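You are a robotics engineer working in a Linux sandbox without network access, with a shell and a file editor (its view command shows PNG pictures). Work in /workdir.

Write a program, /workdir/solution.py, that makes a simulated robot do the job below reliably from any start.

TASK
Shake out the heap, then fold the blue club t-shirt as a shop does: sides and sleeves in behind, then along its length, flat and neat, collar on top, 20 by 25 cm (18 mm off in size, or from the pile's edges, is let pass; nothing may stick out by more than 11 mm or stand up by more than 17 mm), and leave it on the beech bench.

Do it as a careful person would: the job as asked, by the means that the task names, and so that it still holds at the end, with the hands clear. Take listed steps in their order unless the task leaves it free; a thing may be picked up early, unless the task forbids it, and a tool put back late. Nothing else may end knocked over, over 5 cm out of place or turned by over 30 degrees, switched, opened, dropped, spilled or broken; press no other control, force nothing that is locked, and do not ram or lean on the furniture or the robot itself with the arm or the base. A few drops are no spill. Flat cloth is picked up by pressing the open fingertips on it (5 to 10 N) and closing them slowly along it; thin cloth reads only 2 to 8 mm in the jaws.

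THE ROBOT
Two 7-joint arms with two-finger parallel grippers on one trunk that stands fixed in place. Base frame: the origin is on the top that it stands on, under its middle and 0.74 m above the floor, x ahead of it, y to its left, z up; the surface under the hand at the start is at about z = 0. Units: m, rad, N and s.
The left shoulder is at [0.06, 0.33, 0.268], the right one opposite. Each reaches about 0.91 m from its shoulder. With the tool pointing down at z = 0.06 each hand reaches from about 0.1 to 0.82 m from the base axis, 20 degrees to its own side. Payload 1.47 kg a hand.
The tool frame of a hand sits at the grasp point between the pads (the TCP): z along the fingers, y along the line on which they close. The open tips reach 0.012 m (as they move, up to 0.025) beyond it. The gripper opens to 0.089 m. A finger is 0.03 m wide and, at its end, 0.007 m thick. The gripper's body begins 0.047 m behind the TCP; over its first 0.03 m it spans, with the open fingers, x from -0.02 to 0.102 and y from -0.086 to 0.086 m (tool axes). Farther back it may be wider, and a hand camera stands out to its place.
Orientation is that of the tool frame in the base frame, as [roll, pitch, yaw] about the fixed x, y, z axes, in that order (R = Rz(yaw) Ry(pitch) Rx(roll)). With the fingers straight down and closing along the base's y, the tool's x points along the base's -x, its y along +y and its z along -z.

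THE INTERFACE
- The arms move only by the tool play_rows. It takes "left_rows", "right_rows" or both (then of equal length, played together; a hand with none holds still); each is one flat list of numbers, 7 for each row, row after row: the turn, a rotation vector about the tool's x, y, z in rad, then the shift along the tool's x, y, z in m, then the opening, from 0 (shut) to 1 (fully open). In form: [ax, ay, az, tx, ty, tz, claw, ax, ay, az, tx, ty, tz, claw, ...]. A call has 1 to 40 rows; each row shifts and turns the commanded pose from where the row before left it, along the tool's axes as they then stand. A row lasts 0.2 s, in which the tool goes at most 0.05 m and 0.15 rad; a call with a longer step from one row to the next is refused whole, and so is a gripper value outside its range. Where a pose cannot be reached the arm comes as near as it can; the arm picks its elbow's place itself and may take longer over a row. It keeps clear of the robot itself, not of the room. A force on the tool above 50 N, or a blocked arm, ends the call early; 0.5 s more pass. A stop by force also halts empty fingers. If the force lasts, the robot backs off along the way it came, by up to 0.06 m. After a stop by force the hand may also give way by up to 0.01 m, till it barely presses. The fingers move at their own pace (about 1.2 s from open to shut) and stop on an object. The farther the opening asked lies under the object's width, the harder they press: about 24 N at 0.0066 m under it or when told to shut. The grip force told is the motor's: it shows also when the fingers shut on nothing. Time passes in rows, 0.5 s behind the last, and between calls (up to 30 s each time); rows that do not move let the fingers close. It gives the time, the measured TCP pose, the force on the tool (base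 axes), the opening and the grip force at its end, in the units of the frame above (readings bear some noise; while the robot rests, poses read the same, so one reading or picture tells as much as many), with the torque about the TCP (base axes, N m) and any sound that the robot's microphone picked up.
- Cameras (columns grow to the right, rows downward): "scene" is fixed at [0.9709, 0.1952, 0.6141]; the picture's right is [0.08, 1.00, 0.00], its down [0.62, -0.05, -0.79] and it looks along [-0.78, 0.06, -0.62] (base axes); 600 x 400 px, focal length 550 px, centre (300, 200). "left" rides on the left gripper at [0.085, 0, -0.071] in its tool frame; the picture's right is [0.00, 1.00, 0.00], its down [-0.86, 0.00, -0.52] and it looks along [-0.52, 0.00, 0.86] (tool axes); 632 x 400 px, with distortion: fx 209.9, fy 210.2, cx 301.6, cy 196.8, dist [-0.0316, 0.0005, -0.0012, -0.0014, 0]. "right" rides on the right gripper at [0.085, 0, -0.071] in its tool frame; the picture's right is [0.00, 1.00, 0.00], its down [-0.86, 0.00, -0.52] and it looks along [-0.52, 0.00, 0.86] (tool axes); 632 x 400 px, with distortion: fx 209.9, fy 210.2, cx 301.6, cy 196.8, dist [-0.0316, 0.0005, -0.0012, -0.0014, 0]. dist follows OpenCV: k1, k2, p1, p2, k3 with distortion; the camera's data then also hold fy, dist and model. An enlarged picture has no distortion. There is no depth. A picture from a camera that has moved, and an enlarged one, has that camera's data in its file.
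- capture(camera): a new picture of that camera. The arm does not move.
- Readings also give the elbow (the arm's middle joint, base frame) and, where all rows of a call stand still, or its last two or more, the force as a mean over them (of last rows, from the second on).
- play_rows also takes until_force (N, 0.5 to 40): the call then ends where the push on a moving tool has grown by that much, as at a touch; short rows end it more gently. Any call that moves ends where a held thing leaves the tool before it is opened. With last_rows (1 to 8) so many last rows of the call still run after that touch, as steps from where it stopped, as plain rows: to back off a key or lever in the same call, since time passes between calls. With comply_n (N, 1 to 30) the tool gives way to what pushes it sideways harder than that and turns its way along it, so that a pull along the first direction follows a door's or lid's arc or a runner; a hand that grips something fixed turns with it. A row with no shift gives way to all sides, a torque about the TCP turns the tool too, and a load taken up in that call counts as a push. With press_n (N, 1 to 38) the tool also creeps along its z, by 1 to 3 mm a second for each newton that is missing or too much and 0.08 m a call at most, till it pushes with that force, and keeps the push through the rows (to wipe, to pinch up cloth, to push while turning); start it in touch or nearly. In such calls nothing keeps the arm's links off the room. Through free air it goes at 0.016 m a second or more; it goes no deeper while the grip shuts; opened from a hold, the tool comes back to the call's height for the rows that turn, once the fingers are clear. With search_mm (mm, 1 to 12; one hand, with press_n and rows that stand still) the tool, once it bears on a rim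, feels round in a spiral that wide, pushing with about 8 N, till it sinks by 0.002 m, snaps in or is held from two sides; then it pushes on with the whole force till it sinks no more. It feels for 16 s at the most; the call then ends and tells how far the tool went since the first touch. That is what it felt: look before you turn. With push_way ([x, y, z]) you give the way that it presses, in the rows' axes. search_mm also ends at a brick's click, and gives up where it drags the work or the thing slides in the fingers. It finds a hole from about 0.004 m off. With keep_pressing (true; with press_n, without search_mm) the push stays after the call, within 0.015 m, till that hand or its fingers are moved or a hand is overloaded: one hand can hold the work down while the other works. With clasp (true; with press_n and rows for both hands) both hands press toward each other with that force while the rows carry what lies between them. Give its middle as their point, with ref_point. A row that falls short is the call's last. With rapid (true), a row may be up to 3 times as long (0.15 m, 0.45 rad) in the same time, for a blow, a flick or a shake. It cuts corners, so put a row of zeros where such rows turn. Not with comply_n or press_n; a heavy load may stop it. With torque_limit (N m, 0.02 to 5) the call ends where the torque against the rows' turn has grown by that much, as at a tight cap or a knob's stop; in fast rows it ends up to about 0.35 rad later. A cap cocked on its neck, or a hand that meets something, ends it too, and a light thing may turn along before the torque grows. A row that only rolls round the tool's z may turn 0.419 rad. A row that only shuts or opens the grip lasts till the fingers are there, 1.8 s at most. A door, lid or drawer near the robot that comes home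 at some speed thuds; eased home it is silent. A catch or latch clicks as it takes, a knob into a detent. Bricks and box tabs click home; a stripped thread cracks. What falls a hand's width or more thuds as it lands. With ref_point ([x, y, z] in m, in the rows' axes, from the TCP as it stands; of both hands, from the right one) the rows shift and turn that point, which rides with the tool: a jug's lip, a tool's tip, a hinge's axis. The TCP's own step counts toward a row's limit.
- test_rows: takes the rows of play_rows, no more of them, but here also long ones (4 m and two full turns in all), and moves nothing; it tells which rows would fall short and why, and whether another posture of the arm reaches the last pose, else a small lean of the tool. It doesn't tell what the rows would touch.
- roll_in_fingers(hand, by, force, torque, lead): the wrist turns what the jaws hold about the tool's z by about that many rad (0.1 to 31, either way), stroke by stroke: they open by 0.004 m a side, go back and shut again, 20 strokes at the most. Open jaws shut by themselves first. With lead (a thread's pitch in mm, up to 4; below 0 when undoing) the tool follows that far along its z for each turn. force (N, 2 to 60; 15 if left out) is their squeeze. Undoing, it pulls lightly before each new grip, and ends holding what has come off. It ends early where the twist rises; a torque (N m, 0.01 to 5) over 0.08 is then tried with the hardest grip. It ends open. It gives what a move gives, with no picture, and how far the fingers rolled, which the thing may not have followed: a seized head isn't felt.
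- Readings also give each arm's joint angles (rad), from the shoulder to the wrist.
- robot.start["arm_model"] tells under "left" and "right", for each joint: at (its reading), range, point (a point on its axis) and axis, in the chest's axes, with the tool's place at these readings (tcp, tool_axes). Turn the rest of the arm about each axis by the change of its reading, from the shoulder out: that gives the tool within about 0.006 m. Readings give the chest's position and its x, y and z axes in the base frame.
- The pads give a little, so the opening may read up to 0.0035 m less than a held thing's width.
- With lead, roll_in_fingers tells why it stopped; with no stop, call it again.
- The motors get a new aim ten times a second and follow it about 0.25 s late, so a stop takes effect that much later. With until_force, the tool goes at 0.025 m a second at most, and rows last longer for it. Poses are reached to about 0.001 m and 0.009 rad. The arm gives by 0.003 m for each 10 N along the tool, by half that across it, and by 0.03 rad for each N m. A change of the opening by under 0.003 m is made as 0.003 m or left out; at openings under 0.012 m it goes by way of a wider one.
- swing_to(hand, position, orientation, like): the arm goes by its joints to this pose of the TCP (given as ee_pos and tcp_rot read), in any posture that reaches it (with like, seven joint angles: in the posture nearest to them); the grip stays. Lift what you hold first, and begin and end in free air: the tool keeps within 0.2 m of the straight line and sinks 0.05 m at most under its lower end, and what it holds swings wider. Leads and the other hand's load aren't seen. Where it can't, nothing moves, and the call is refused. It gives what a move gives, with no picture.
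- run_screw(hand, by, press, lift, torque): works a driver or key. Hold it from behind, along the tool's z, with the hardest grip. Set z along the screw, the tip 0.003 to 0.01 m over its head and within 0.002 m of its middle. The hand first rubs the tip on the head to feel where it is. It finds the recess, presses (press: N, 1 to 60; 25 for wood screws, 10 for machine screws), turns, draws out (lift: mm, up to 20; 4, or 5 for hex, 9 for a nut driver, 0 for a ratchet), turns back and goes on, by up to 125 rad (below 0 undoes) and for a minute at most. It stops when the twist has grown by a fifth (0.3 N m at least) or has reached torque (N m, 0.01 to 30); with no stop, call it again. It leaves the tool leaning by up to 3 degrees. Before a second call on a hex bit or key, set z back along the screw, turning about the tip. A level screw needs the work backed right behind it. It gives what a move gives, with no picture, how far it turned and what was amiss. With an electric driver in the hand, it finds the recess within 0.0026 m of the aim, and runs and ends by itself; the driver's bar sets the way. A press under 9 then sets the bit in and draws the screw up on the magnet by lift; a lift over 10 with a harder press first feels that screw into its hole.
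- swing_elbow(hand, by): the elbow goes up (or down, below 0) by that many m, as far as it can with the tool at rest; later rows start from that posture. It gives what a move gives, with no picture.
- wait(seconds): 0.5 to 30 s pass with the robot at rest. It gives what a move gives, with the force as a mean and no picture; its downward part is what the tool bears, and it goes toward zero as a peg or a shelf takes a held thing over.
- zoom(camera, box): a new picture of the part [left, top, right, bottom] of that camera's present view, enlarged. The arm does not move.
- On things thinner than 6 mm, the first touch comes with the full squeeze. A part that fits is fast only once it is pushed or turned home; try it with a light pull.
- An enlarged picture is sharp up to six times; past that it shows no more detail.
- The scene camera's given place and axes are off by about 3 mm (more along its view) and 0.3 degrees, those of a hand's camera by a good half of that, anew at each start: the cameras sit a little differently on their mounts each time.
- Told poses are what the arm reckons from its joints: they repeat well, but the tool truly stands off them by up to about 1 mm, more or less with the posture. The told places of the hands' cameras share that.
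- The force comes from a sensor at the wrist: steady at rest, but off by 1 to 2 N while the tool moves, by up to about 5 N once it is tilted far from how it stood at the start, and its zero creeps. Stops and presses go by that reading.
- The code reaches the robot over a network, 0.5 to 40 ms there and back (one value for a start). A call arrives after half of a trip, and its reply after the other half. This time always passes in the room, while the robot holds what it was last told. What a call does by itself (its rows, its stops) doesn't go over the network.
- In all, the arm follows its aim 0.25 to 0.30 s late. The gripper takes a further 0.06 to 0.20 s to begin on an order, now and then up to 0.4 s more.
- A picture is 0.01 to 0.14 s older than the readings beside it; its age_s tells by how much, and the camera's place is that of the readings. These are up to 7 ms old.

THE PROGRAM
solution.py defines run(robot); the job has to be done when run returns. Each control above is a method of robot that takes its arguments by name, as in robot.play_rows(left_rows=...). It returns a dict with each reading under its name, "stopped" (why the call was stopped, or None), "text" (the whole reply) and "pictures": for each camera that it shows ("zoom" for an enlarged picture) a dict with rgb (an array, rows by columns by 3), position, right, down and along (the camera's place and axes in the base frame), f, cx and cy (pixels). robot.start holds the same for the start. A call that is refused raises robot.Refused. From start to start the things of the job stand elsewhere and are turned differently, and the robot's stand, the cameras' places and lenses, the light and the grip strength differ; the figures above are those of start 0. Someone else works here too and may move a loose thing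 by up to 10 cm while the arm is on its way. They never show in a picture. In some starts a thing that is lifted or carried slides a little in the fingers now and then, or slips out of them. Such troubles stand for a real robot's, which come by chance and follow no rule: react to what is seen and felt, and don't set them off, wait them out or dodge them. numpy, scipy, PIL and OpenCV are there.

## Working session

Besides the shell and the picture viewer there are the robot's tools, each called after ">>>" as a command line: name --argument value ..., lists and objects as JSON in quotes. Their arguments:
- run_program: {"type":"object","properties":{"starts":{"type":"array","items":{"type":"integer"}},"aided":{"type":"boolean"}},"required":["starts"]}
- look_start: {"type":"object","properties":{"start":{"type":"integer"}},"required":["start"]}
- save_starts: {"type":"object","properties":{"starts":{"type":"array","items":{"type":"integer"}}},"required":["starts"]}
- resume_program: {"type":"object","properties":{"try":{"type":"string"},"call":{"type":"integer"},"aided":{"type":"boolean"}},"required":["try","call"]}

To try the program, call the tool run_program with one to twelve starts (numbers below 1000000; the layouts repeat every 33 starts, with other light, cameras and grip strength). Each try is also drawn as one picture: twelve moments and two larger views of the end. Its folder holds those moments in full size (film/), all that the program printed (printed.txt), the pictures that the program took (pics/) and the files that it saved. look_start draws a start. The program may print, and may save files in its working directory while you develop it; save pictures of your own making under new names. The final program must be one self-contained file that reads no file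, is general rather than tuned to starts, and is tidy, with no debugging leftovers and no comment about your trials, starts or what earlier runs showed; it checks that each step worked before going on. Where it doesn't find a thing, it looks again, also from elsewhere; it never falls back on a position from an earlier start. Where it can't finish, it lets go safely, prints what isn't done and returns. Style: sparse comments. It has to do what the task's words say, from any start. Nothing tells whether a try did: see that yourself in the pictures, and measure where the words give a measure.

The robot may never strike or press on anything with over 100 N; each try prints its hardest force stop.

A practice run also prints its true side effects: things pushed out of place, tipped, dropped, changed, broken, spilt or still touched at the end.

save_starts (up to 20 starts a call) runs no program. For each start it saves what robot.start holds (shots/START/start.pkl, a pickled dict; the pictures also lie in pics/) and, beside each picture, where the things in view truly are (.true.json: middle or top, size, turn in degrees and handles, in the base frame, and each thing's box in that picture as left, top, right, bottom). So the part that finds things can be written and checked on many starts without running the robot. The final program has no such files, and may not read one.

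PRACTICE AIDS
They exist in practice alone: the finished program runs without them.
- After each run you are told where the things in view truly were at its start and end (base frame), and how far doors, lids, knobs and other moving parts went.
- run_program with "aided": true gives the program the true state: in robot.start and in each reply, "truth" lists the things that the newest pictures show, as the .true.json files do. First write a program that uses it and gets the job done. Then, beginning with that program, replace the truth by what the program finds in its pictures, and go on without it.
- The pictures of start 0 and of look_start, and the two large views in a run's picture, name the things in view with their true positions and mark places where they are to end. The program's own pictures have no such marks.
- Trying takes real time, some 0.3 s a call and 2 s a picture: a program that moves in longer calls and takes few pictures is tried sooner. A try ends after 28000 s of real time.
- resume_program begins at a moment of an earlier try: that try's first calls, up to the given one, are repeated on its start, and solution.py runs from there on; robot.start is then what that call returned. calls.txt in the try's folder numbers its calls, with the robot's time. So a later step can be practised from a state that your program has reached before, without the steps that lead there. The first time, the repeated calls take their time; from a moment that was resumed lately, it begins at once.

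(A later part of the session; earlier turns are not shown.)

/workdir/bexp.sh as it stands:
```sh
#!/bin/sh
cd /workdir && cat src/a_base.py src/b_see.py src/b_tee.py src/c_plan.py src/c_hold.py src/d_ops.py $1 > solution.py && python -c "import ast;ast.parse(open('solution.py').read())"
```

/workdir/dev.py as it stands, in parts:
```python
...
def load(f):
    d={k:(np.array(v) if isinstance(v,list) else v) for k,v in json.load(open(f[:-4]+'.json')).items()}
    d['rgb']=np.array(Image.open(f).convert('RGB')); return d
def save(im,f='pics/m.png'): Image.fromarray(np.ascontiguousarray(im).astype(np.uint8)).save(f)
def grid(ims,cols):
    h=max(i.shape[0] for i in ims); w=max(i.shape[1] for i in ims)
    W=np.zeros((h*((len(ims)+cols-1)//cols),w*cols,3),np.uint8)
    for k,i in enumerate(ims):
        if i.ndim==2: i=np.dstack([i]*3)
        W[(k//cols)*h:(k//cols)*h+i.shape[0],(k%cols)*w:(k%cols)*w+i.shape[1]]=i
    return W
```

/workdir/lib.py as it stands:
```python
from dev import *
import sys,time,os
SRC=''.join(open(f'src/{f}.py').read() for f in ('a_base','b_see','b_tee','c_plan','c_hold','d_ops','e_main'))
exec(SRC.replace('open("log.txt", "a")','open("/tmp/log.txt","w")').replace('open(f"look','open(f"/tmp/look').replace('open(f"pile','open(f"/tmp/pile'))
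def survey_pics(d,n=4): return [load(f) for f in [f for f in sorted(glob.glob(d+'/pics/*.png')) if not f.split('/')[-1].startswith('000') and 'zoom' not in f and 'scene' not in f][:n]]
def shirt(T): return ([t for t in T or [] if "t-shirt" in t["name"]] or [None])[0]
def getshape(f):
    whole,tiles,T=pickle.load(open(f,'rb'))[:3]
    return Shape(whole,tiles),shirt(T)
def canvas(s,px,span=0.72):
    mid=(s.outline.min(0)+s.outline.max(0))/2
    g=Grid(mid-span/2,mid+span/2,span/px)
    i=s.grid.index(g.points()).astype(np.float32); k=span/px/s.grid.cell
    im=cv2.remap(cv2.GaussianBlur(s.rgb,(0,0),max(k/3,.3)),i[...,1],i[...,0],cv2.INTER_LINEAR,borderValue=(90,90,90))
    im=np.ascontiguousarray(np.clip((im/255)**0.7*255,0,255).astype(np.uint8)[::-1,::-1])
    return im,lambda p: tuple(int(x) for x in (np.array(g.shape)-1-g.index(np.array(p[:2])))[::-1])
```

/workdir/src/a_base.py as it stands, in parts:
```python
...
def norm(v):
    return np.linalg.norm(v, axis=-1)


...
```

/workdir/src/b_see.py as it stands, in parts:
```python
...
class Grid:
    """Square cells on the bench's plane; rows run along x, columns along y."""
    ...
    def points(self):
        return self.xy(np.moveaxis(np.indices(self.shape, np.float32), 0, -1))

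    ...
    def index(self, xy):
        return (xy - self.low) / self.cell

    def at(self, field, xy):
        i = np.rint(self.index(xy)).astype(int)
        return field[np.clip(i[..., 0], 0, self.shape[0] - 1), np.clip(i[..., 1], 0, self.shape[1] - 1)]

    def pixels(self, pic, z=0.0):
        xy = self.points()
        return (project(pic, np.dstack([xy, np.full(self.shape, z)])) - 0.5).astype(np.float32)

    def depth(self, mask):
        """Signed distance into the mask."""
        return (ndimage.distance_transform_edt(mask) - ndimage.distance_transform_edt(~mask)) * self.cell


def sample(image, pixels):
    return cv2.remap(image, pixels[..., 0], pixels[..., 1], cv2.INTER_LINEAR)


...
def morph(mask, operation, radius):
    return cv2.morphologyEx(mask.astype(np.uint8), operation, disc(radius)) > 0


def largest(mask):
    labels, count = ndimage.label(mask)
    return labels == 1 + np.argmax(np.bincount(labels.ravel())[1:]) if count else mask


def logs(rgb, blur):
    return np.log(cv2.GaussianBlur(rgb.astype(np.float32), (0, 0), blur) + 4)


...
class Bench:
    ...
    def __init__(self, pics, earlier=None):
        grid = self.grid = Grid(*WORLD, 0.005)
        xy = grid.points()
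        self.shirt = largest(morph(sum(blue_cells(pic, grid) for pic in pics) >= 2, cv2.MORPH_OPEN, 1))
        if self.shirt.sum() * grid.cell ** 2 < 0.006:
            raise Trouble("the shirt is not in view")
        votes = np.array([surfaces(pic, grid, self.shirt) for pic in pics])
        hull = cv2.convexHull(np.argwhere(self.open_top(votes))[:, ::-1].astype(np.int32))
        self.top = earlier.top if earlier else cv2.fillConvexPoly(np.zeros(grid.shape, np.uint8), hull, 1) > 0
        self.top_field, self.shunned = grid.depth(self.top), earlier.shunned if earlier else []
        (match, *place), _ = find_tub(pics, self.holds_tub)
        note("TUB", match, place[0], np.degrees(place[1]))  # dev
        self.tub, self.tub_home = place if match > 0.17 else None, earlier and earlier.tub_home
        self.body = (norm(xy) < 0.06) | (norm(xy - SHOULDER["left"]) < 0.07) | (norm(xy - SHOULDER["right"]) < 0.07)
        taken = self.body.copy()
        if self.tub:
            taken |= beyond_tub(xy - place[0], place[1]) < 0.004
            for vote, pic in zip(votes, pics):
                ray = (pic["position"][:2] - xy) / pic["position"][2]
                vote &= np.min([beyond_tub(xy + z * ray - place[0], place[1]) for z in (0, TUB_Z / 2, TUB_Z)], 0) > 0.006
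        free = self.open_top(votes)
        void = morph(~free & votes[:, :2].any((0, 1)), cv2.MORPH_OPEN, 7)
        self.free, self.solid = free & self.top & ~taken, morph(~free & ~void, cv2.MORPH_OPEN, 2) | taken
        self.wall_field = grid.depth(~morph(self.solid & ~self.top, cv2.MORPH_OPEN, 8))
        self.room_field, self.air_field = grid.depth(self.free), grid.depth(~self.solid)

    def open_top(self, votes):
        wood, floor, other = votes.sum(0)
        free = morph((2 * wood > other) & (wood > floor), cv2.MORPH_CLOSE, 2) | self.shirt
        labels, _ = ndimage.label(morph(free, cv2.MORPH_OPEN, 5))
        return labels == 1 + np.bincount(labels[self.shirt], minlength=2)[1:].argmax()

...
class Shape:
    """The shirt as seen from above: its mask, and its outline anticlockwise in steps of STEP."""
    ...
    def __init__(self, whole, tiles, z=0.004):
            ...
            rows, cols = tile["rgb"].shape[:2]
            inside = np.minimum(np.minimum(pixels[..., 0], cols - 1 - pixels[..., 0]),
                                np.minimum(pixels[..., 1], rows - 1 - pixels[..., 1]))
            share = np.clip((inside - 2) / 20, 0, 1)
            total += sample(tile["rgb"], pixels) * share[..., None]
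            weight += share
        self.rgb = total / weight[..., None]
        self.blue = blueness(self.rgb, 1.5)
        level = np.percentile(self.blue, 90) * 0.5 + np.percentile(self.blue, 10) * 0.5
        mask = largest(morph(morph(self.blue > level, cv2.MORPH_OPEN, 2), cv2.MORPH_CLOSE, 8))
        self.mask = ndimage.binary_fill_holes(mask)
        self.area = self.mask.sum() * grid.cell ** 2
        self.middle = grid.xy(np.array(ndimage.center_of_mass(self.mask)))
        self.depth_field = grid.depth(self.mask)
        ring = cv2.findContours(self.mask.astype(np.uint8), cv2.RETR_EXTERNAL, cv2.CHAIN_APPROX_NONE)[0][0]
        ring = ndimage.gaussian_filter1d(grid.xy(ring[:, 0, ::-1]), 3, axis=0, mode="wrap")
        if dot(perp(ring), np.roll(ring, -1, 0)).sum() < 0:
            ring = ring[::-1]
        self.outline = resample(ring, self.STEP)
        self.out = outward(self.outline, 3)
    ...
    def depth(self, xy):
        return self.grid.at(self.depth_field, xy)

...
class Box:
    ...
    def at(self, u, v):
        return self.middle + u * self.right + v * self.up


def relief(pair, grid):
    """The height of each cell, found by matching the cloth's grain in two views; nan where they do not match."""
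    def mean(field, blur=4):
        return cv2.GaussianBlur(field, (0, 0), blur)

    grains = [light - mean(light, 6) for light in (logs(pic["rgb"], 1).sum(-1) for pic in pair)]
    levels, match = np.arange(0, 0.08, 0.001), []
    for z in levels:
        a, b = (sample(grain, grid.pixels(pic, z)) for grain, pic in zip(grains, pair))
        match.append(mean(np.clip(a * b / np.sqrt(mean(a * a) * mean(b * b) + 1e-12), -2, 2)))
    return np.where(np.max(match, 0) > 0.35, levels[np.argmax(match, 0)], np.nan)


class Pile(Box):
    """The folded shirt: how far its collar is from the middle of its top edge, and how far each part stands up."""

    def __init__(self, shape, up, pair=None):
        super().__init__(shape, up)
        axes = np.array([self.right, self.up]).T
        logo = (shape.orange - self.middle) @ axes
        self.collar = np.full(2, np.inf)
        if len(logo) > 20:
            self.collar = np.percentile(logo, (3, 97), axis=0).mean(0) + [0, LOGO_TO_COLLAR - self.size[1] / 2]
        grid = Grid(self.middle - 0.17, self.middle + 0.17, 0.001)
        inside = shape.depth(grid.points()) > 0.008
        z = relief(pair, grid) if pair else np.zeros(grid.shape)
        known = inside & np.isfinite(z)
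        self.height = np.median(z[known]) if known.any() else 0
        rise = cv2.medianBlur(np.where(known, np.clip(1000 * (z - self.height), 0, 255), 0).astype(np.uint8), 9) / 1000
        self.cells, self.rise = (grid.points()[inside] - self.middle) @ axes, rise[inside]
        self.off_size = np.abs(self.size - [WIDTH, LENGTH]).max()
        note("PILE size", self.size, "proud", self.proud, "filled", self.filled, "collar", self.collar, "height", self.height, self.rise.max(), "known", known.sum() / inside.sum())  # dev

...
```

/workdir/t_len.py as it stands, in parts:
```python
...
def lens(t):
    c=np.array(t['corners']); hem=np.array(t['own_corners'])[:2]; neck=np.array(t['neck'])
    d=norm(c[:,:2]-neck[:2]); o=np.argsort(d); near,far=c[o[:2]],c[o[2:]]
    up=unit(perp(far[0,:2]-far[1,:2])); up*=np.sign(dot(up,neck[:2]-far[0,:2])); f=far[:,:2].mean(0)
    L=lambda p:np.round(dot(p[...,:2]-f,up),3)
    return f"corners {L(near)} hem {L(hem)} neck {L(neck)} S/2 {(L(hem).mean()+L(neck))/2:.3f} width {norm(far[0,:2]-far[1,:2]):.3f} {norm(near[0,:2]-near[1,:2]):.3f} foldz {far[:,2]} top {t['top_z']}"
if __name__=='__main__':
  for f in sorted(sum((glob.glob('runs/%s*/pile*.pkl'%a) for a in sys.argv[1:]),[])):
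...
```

View /workdir/pics/m.png

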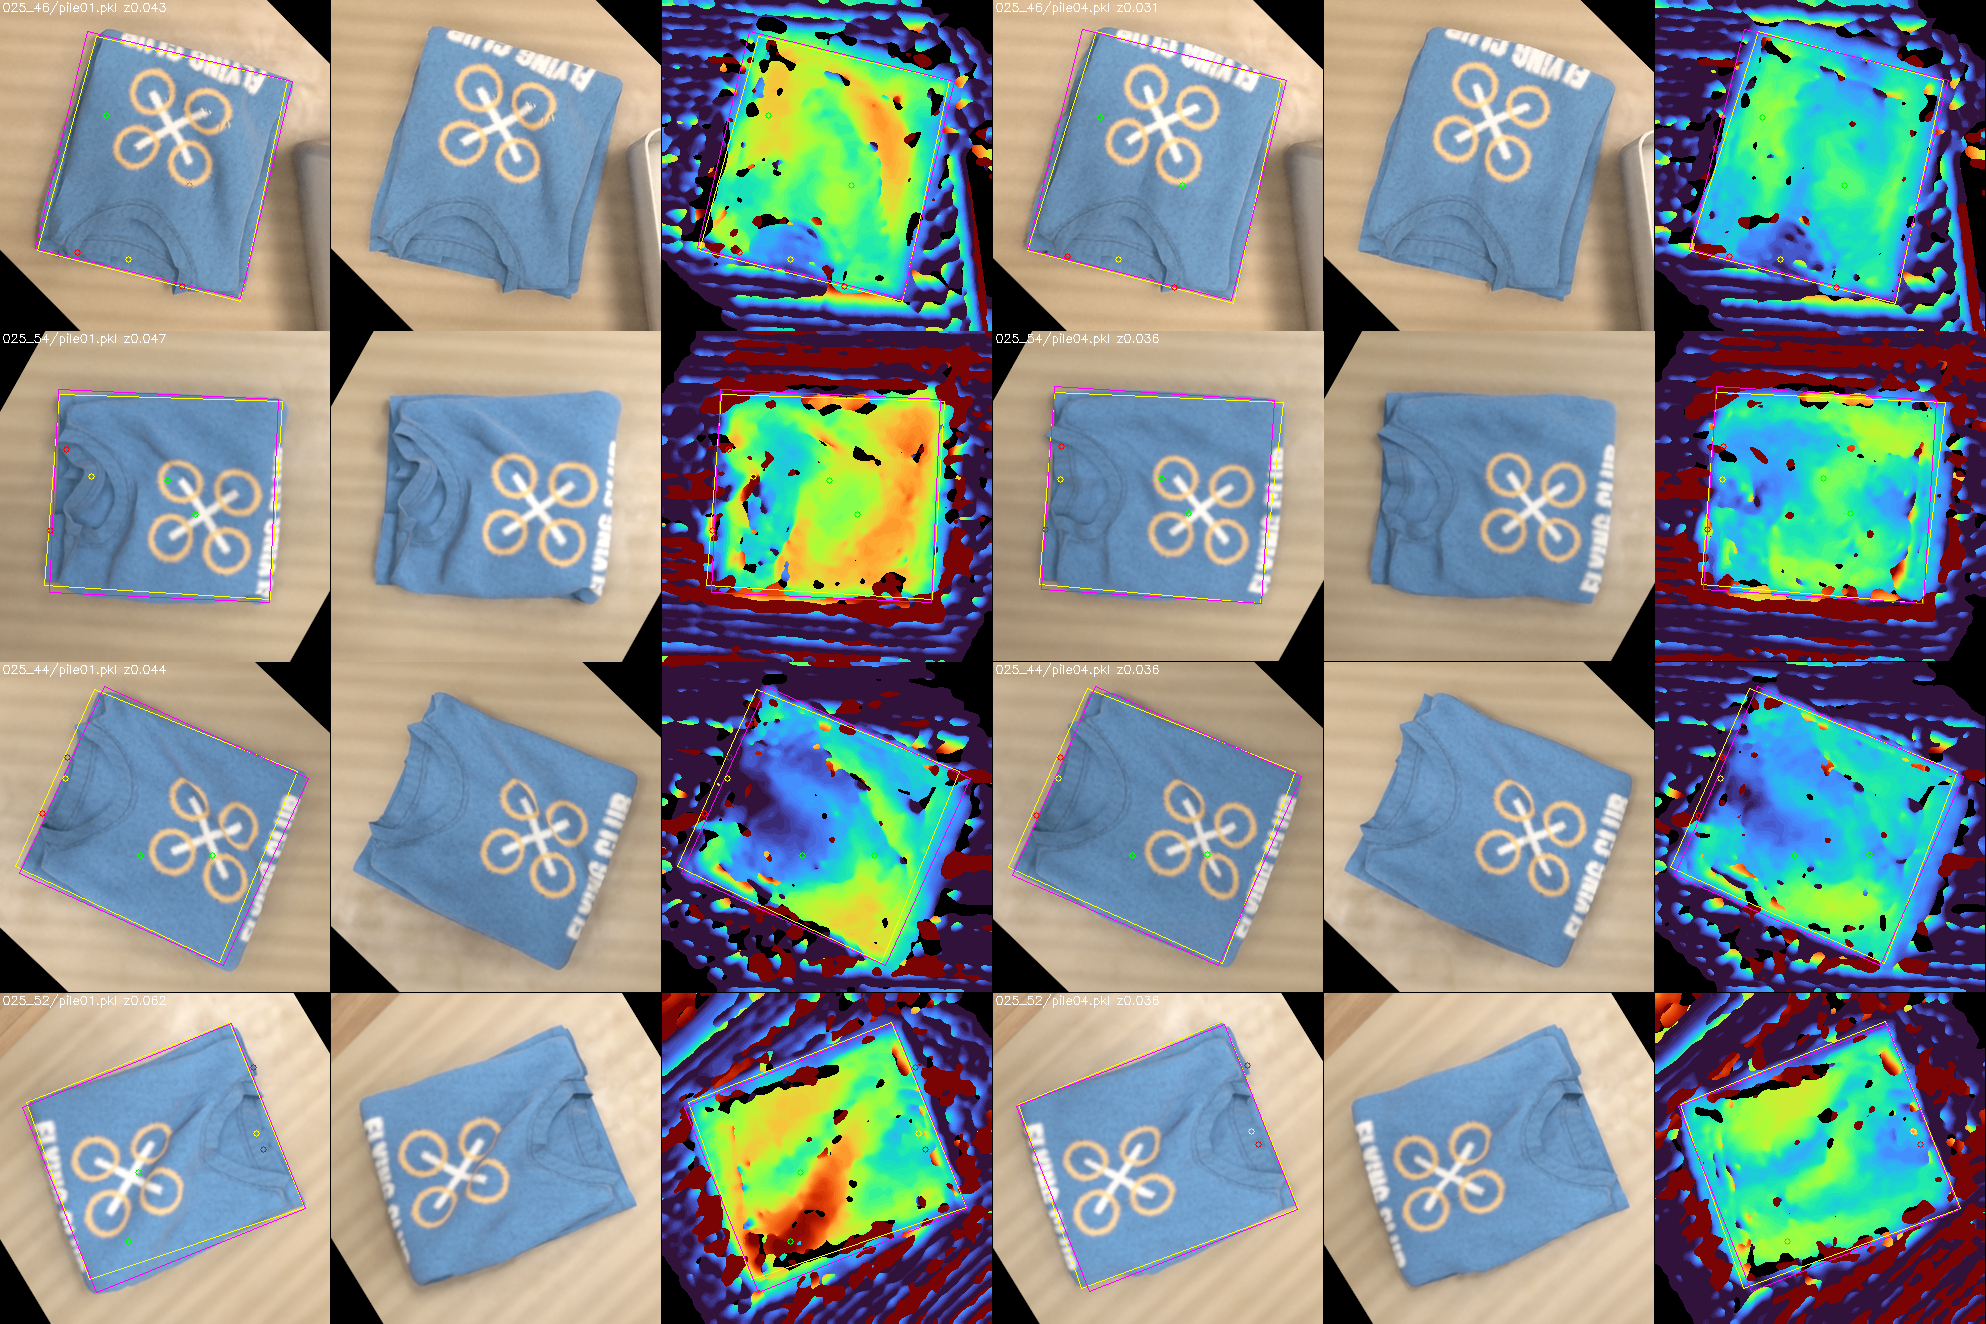

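```bash
cd /workdir && python - <<'EOF'
import re
p='src/b_see.py'; s=open(p).read()
s=s.replace('''        level = np.percentile(self.blue, 90) * 0.5 + np.percentile(self.blue, 10) * 0.5
        mask = largest(morph(morph(self.blue > level, cv2.MORPH_OPEN, 2), cv2.MORPH_CLOSE, 8))
        self.mask = ndimage.binary_fill_holes(mask)
''','''        share = np.interp(self.blue, np.percentile(self.blue, (10, 90)), (0, 1))
        mask = largest(morph(morph(share > 0.5, cv2.MORPH_OPEN, 2), cv2.MORPH_CLOSE, 8))
        lettering = morph((share > 0.27) & ~mask & convex(mask) & (grid.depth(mask) > -0.015), cv2.MORPH_OPEN, 3)
        self.mask = ndimage.binary_fill_holes(largest(morph(mask | lettering, cv2.MORPH_CLOSE, 8)))
''')
s=s.replace('''def logs(rgb, blur):''','''def convex(mask):
    hull = cv2.convexHull(cv2.findNonZero(mask.astype(np.uint8)))
    return cv2.fillConvexPoly(np.zeros(mask.shape, np.uint8), hull, 1) > 0


def logs(rgb, blur):''')
s=s.replace('''        hull = cv2.convexHull(np.argwhere(self.open_top(votes))[:, ::-1].astype(np.int32))
        self.top = earlier.top if earlier else cv2.fillConvexPoly(np.zeros(grid.shape, np.uint8), hull, 1) > 0
''','''        self.top = earlier.top if earlier else convex(self.open_top(votes))
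''')
s=s.replace('''        return (ndimage.distance_transform_edt(mask) - ndimage.distance_transform_edt(~mask)) * self.cell
''','''        inside, outside = (cv2.distanceTransform(m.astype(np.uint8), cv2.DIST_L2, cv2.DIST_MASK_PRECISE) for m in (mask, ~mask))
        return np.clip((inside - outside) * self.cell, -2, 2)
''')
old=s[s.index('def relief('):s.index('class Pile(')]
new='''def relief(pair, grid, inside):
    """The height of each cell, found by matching the cloth's grain in two views."""
    def mean(field, blur=4):
        return cv2.GaussianBlur(field, (0, 0), blur)

    grains = [light - mean(light, 6) for light in (logs(pic["rgb"], 1).sum(-1) for pic in pair)]
    levels, match = np.arange(-0.01, 0.08, 0.001), []
    for z in levels:
        a, b = (sample(grain, grid.pixels(pic, z)) for grain, pic in zip(grains, pair))
        match.append(mean(inside * np.clip(a * b / np.sqrt(mean(a * a) * mean(b * b) + 1e-12), -2, 2)))
    around = ndimage.maximum_filter1d([mean(m, 12) for m in match], 9, axis=0)
    best = np.argmax(match + 2 * ndimage.gaussian_filter1d(around, 3, axis=0), 0)
    return levels[cv2.medianBlur(best.astype(np.uint8), 13)]


'''
s=s.replace(old,new)
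old=s[s.index("        z = relief(pair, grid) if pair"):s.index("        self.off_size =")]
new='''        z = (relief(pair, grid, inside) if pair else np.zeros(grid.shape))[inside]
        self.cells, self.rise = (grid.points()[inside] - self.middle) @ axes, z - np.median(z)
'''
s=s.replace(old,new)
s=s.replace('''"height", self.height, self.rise.max(), "known", known.sum() / inside.sum())  # dev''','''"height", np.median(z), self.rise.max())  # dev''')
open(p,'w').write(s)
EOF
cat > t_pile.py <<'EOF'
from lib import *
def show(f,px=330):
    whole,pair,up,T=pickle.load(open(f,'rb')); t=shirt(T)
    s=Shape(whole,pair,0.012); b=Pile(s,up,pair)
    g=Grid(b.middle-.17,b.middle+.17,.001)
    im=np.ascontiguousarray(np.clip((sample(pair[0]['rgb'],g.pixels(pair[0],.012))/255)**.7*255,0,255).astype(np.uint8)[::-1,::-1])
    inside=s.depth(g.points())>.008
    z=relief(pair,g,inside); med=np.median(z[inside])
    h=cv2.applyColorMap(np.clip((z-med+.02)/.05*255,0,255).astype(np.uint8),cv2.COLORMAP_TURBO)[::-1,::-1,::-1].copy(); h[~inside[::-1,::-1]]=0
    P=lambda p: tuple(int(x) for x in (np.array(g.shape)-1-g.index(np.array(p[:2])))[::-1])
    cv2.polylines(im,[np.array([P(p) for p in s.outline])],True,(255,0,0),1)
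    for i in (im,h):
        cv2.polylines(i,[np.array([P(b.at(u*b.size[0]/2,v*b.size[1]/2)) for u,v in ((1,1),(1,-1),(-1,-1),(-1,1))])],True,(255,0,255),1)
        if t:
            cv2.polylines(i,[np.array([P(p) for p in t['corners']])],True,(255,255,0),1)
            for p,c in zip(t['own_corners']+[t['neck']],[(255,0,0),(255,0,0),(0,255,0),(0,255,0),(255,255,0)]): cv2.circle(i,P(p),3,c,1)
    cv2.putText(im,f[5:].replace('start','')+(' z%.3f'%t['top_z'] if t else ''),(2,11),0,.4,(255,255,255),1)
    c=np.array(t['corners'])[:,:2] if t else np.zeros((4,2))
    print(f[5:],'size',b.size.round(3),'true',np.sort(norm(c-np.roll(c,1,0))).round(3),'proud',b.proud.round(3),'collar',b.collar.round(3),'med %.3f rise %.3f'%(med,b.rise.max()),'top',t and t['top_z'])
    return [im,h]
if __name__=='__main__':
    ims=[]
    for a in sys.argv[1:]:
        r,s,k=a.split(':'); ims+=show(f'runs/{r}_start{s}/pile{int(k):02d}.pkl')
    save(grid(ims,6))
EOF
time python t_pile.py 025:46:{1,2,4} 025:54:{1,2,4} 025:44:{1,2,4} 025:52:{1,2,4}
```

```text
025_start46/pile01.pkl size [0.211 0.23 ] true [0.196 0.209 0.222 0.226] proud [0.003 0.001 0.003 0.009] collar [ 0.005 -0.009] med 0.027 rise 0.052 top 0.043
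025_start46/pile02.pkl size [0.211 0.232] true [0.197 0.209 0.224 0.228] proud [0.002 0.003 0.002 0.008] collar [ 0.006 -0.009] med 0.023 rise 0.047 top 0.035
025_start46/pile04.pkl size [0.211 0.237] true [0.191 0.213 0.228 0.23 ] proud [0.002 0.002 0.004 0.007] collar [ 0.007 -0.012] med 0.020 rise 0.013 top 0.031
025_start54/pile01.pkl size [0.204 0.226] true [0.192 0.198 0.223 0.226] proud [0.003 0.004 0.005 0.006] collar [-0.015 -0.01 ] med 0.032 rise 0.037 top 0.047
025_start54/pile02.pkl size [0.205 0.231] true [0.193 0.203 0.22  0.229] proud [0.002 0.001 0.003 0.004] collar [-0.011 -0.011] med 0.024 rise 0.013 top 0.038
025_start54/pile04.pkl size [0.205 0.231] true [0.193 0.202 0.222 0.229] proud [0.001 0.001 0.003 0.005] collar [-0.011 -0.012] med 0.020 rise 0.011 top 0.036
025_start44/pile01.pkl size [0.206 0.231] true [0.194 0.206 0.219 0.225] proud [0.004 0.003 0.003 0.008] collar [ 0.004 -0.015] med 0.017 rise 0.021 top 0.044
025_start44/pile02.pkl size [0.207 0.234] true [0.195 0.207 0.222 0.231] proud [0.001 0.001 0.002 0.008] collar [ 0.004 -0.013] med 0.019 rise 0.019 top 0.038
025_start44/pile04.pkl size [0.207 0.235] true [0.196 0.205 0.224 0.235] proud [0.001 0.001 0.002 0.008] collar [ 0.006 -0.015] med 0.017 rise 0.020 top 0.036
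025_start52/pile01.pkl size [0.2   0.229] true [0.188 0.2   0.218 0.227] proud [0.003 0.002 0.003 0.004] collar [-0.    -0.015] med 0.032 rise 0.047 top 0.062
025_start52/pile02.pkl size [0.198 0.234] true [0.193 0.201 0.22  0.232] proud [0.004 0.002 0.005 0.003] collar [ 0.002 -0.018] med 0.026 rise 0.053 top 0.036
025_start52/pile04.pkl size [0.199 0.232] true [0.194 0.201 0.221 0.231] proud [0.003 0.002 0.006 0.004] collar [ 0.003 -0.02 ] med 0.023 rise 0.056 top 0.036
real	0m24.933s
user	0m25.234s
sys	0m2.606s
```

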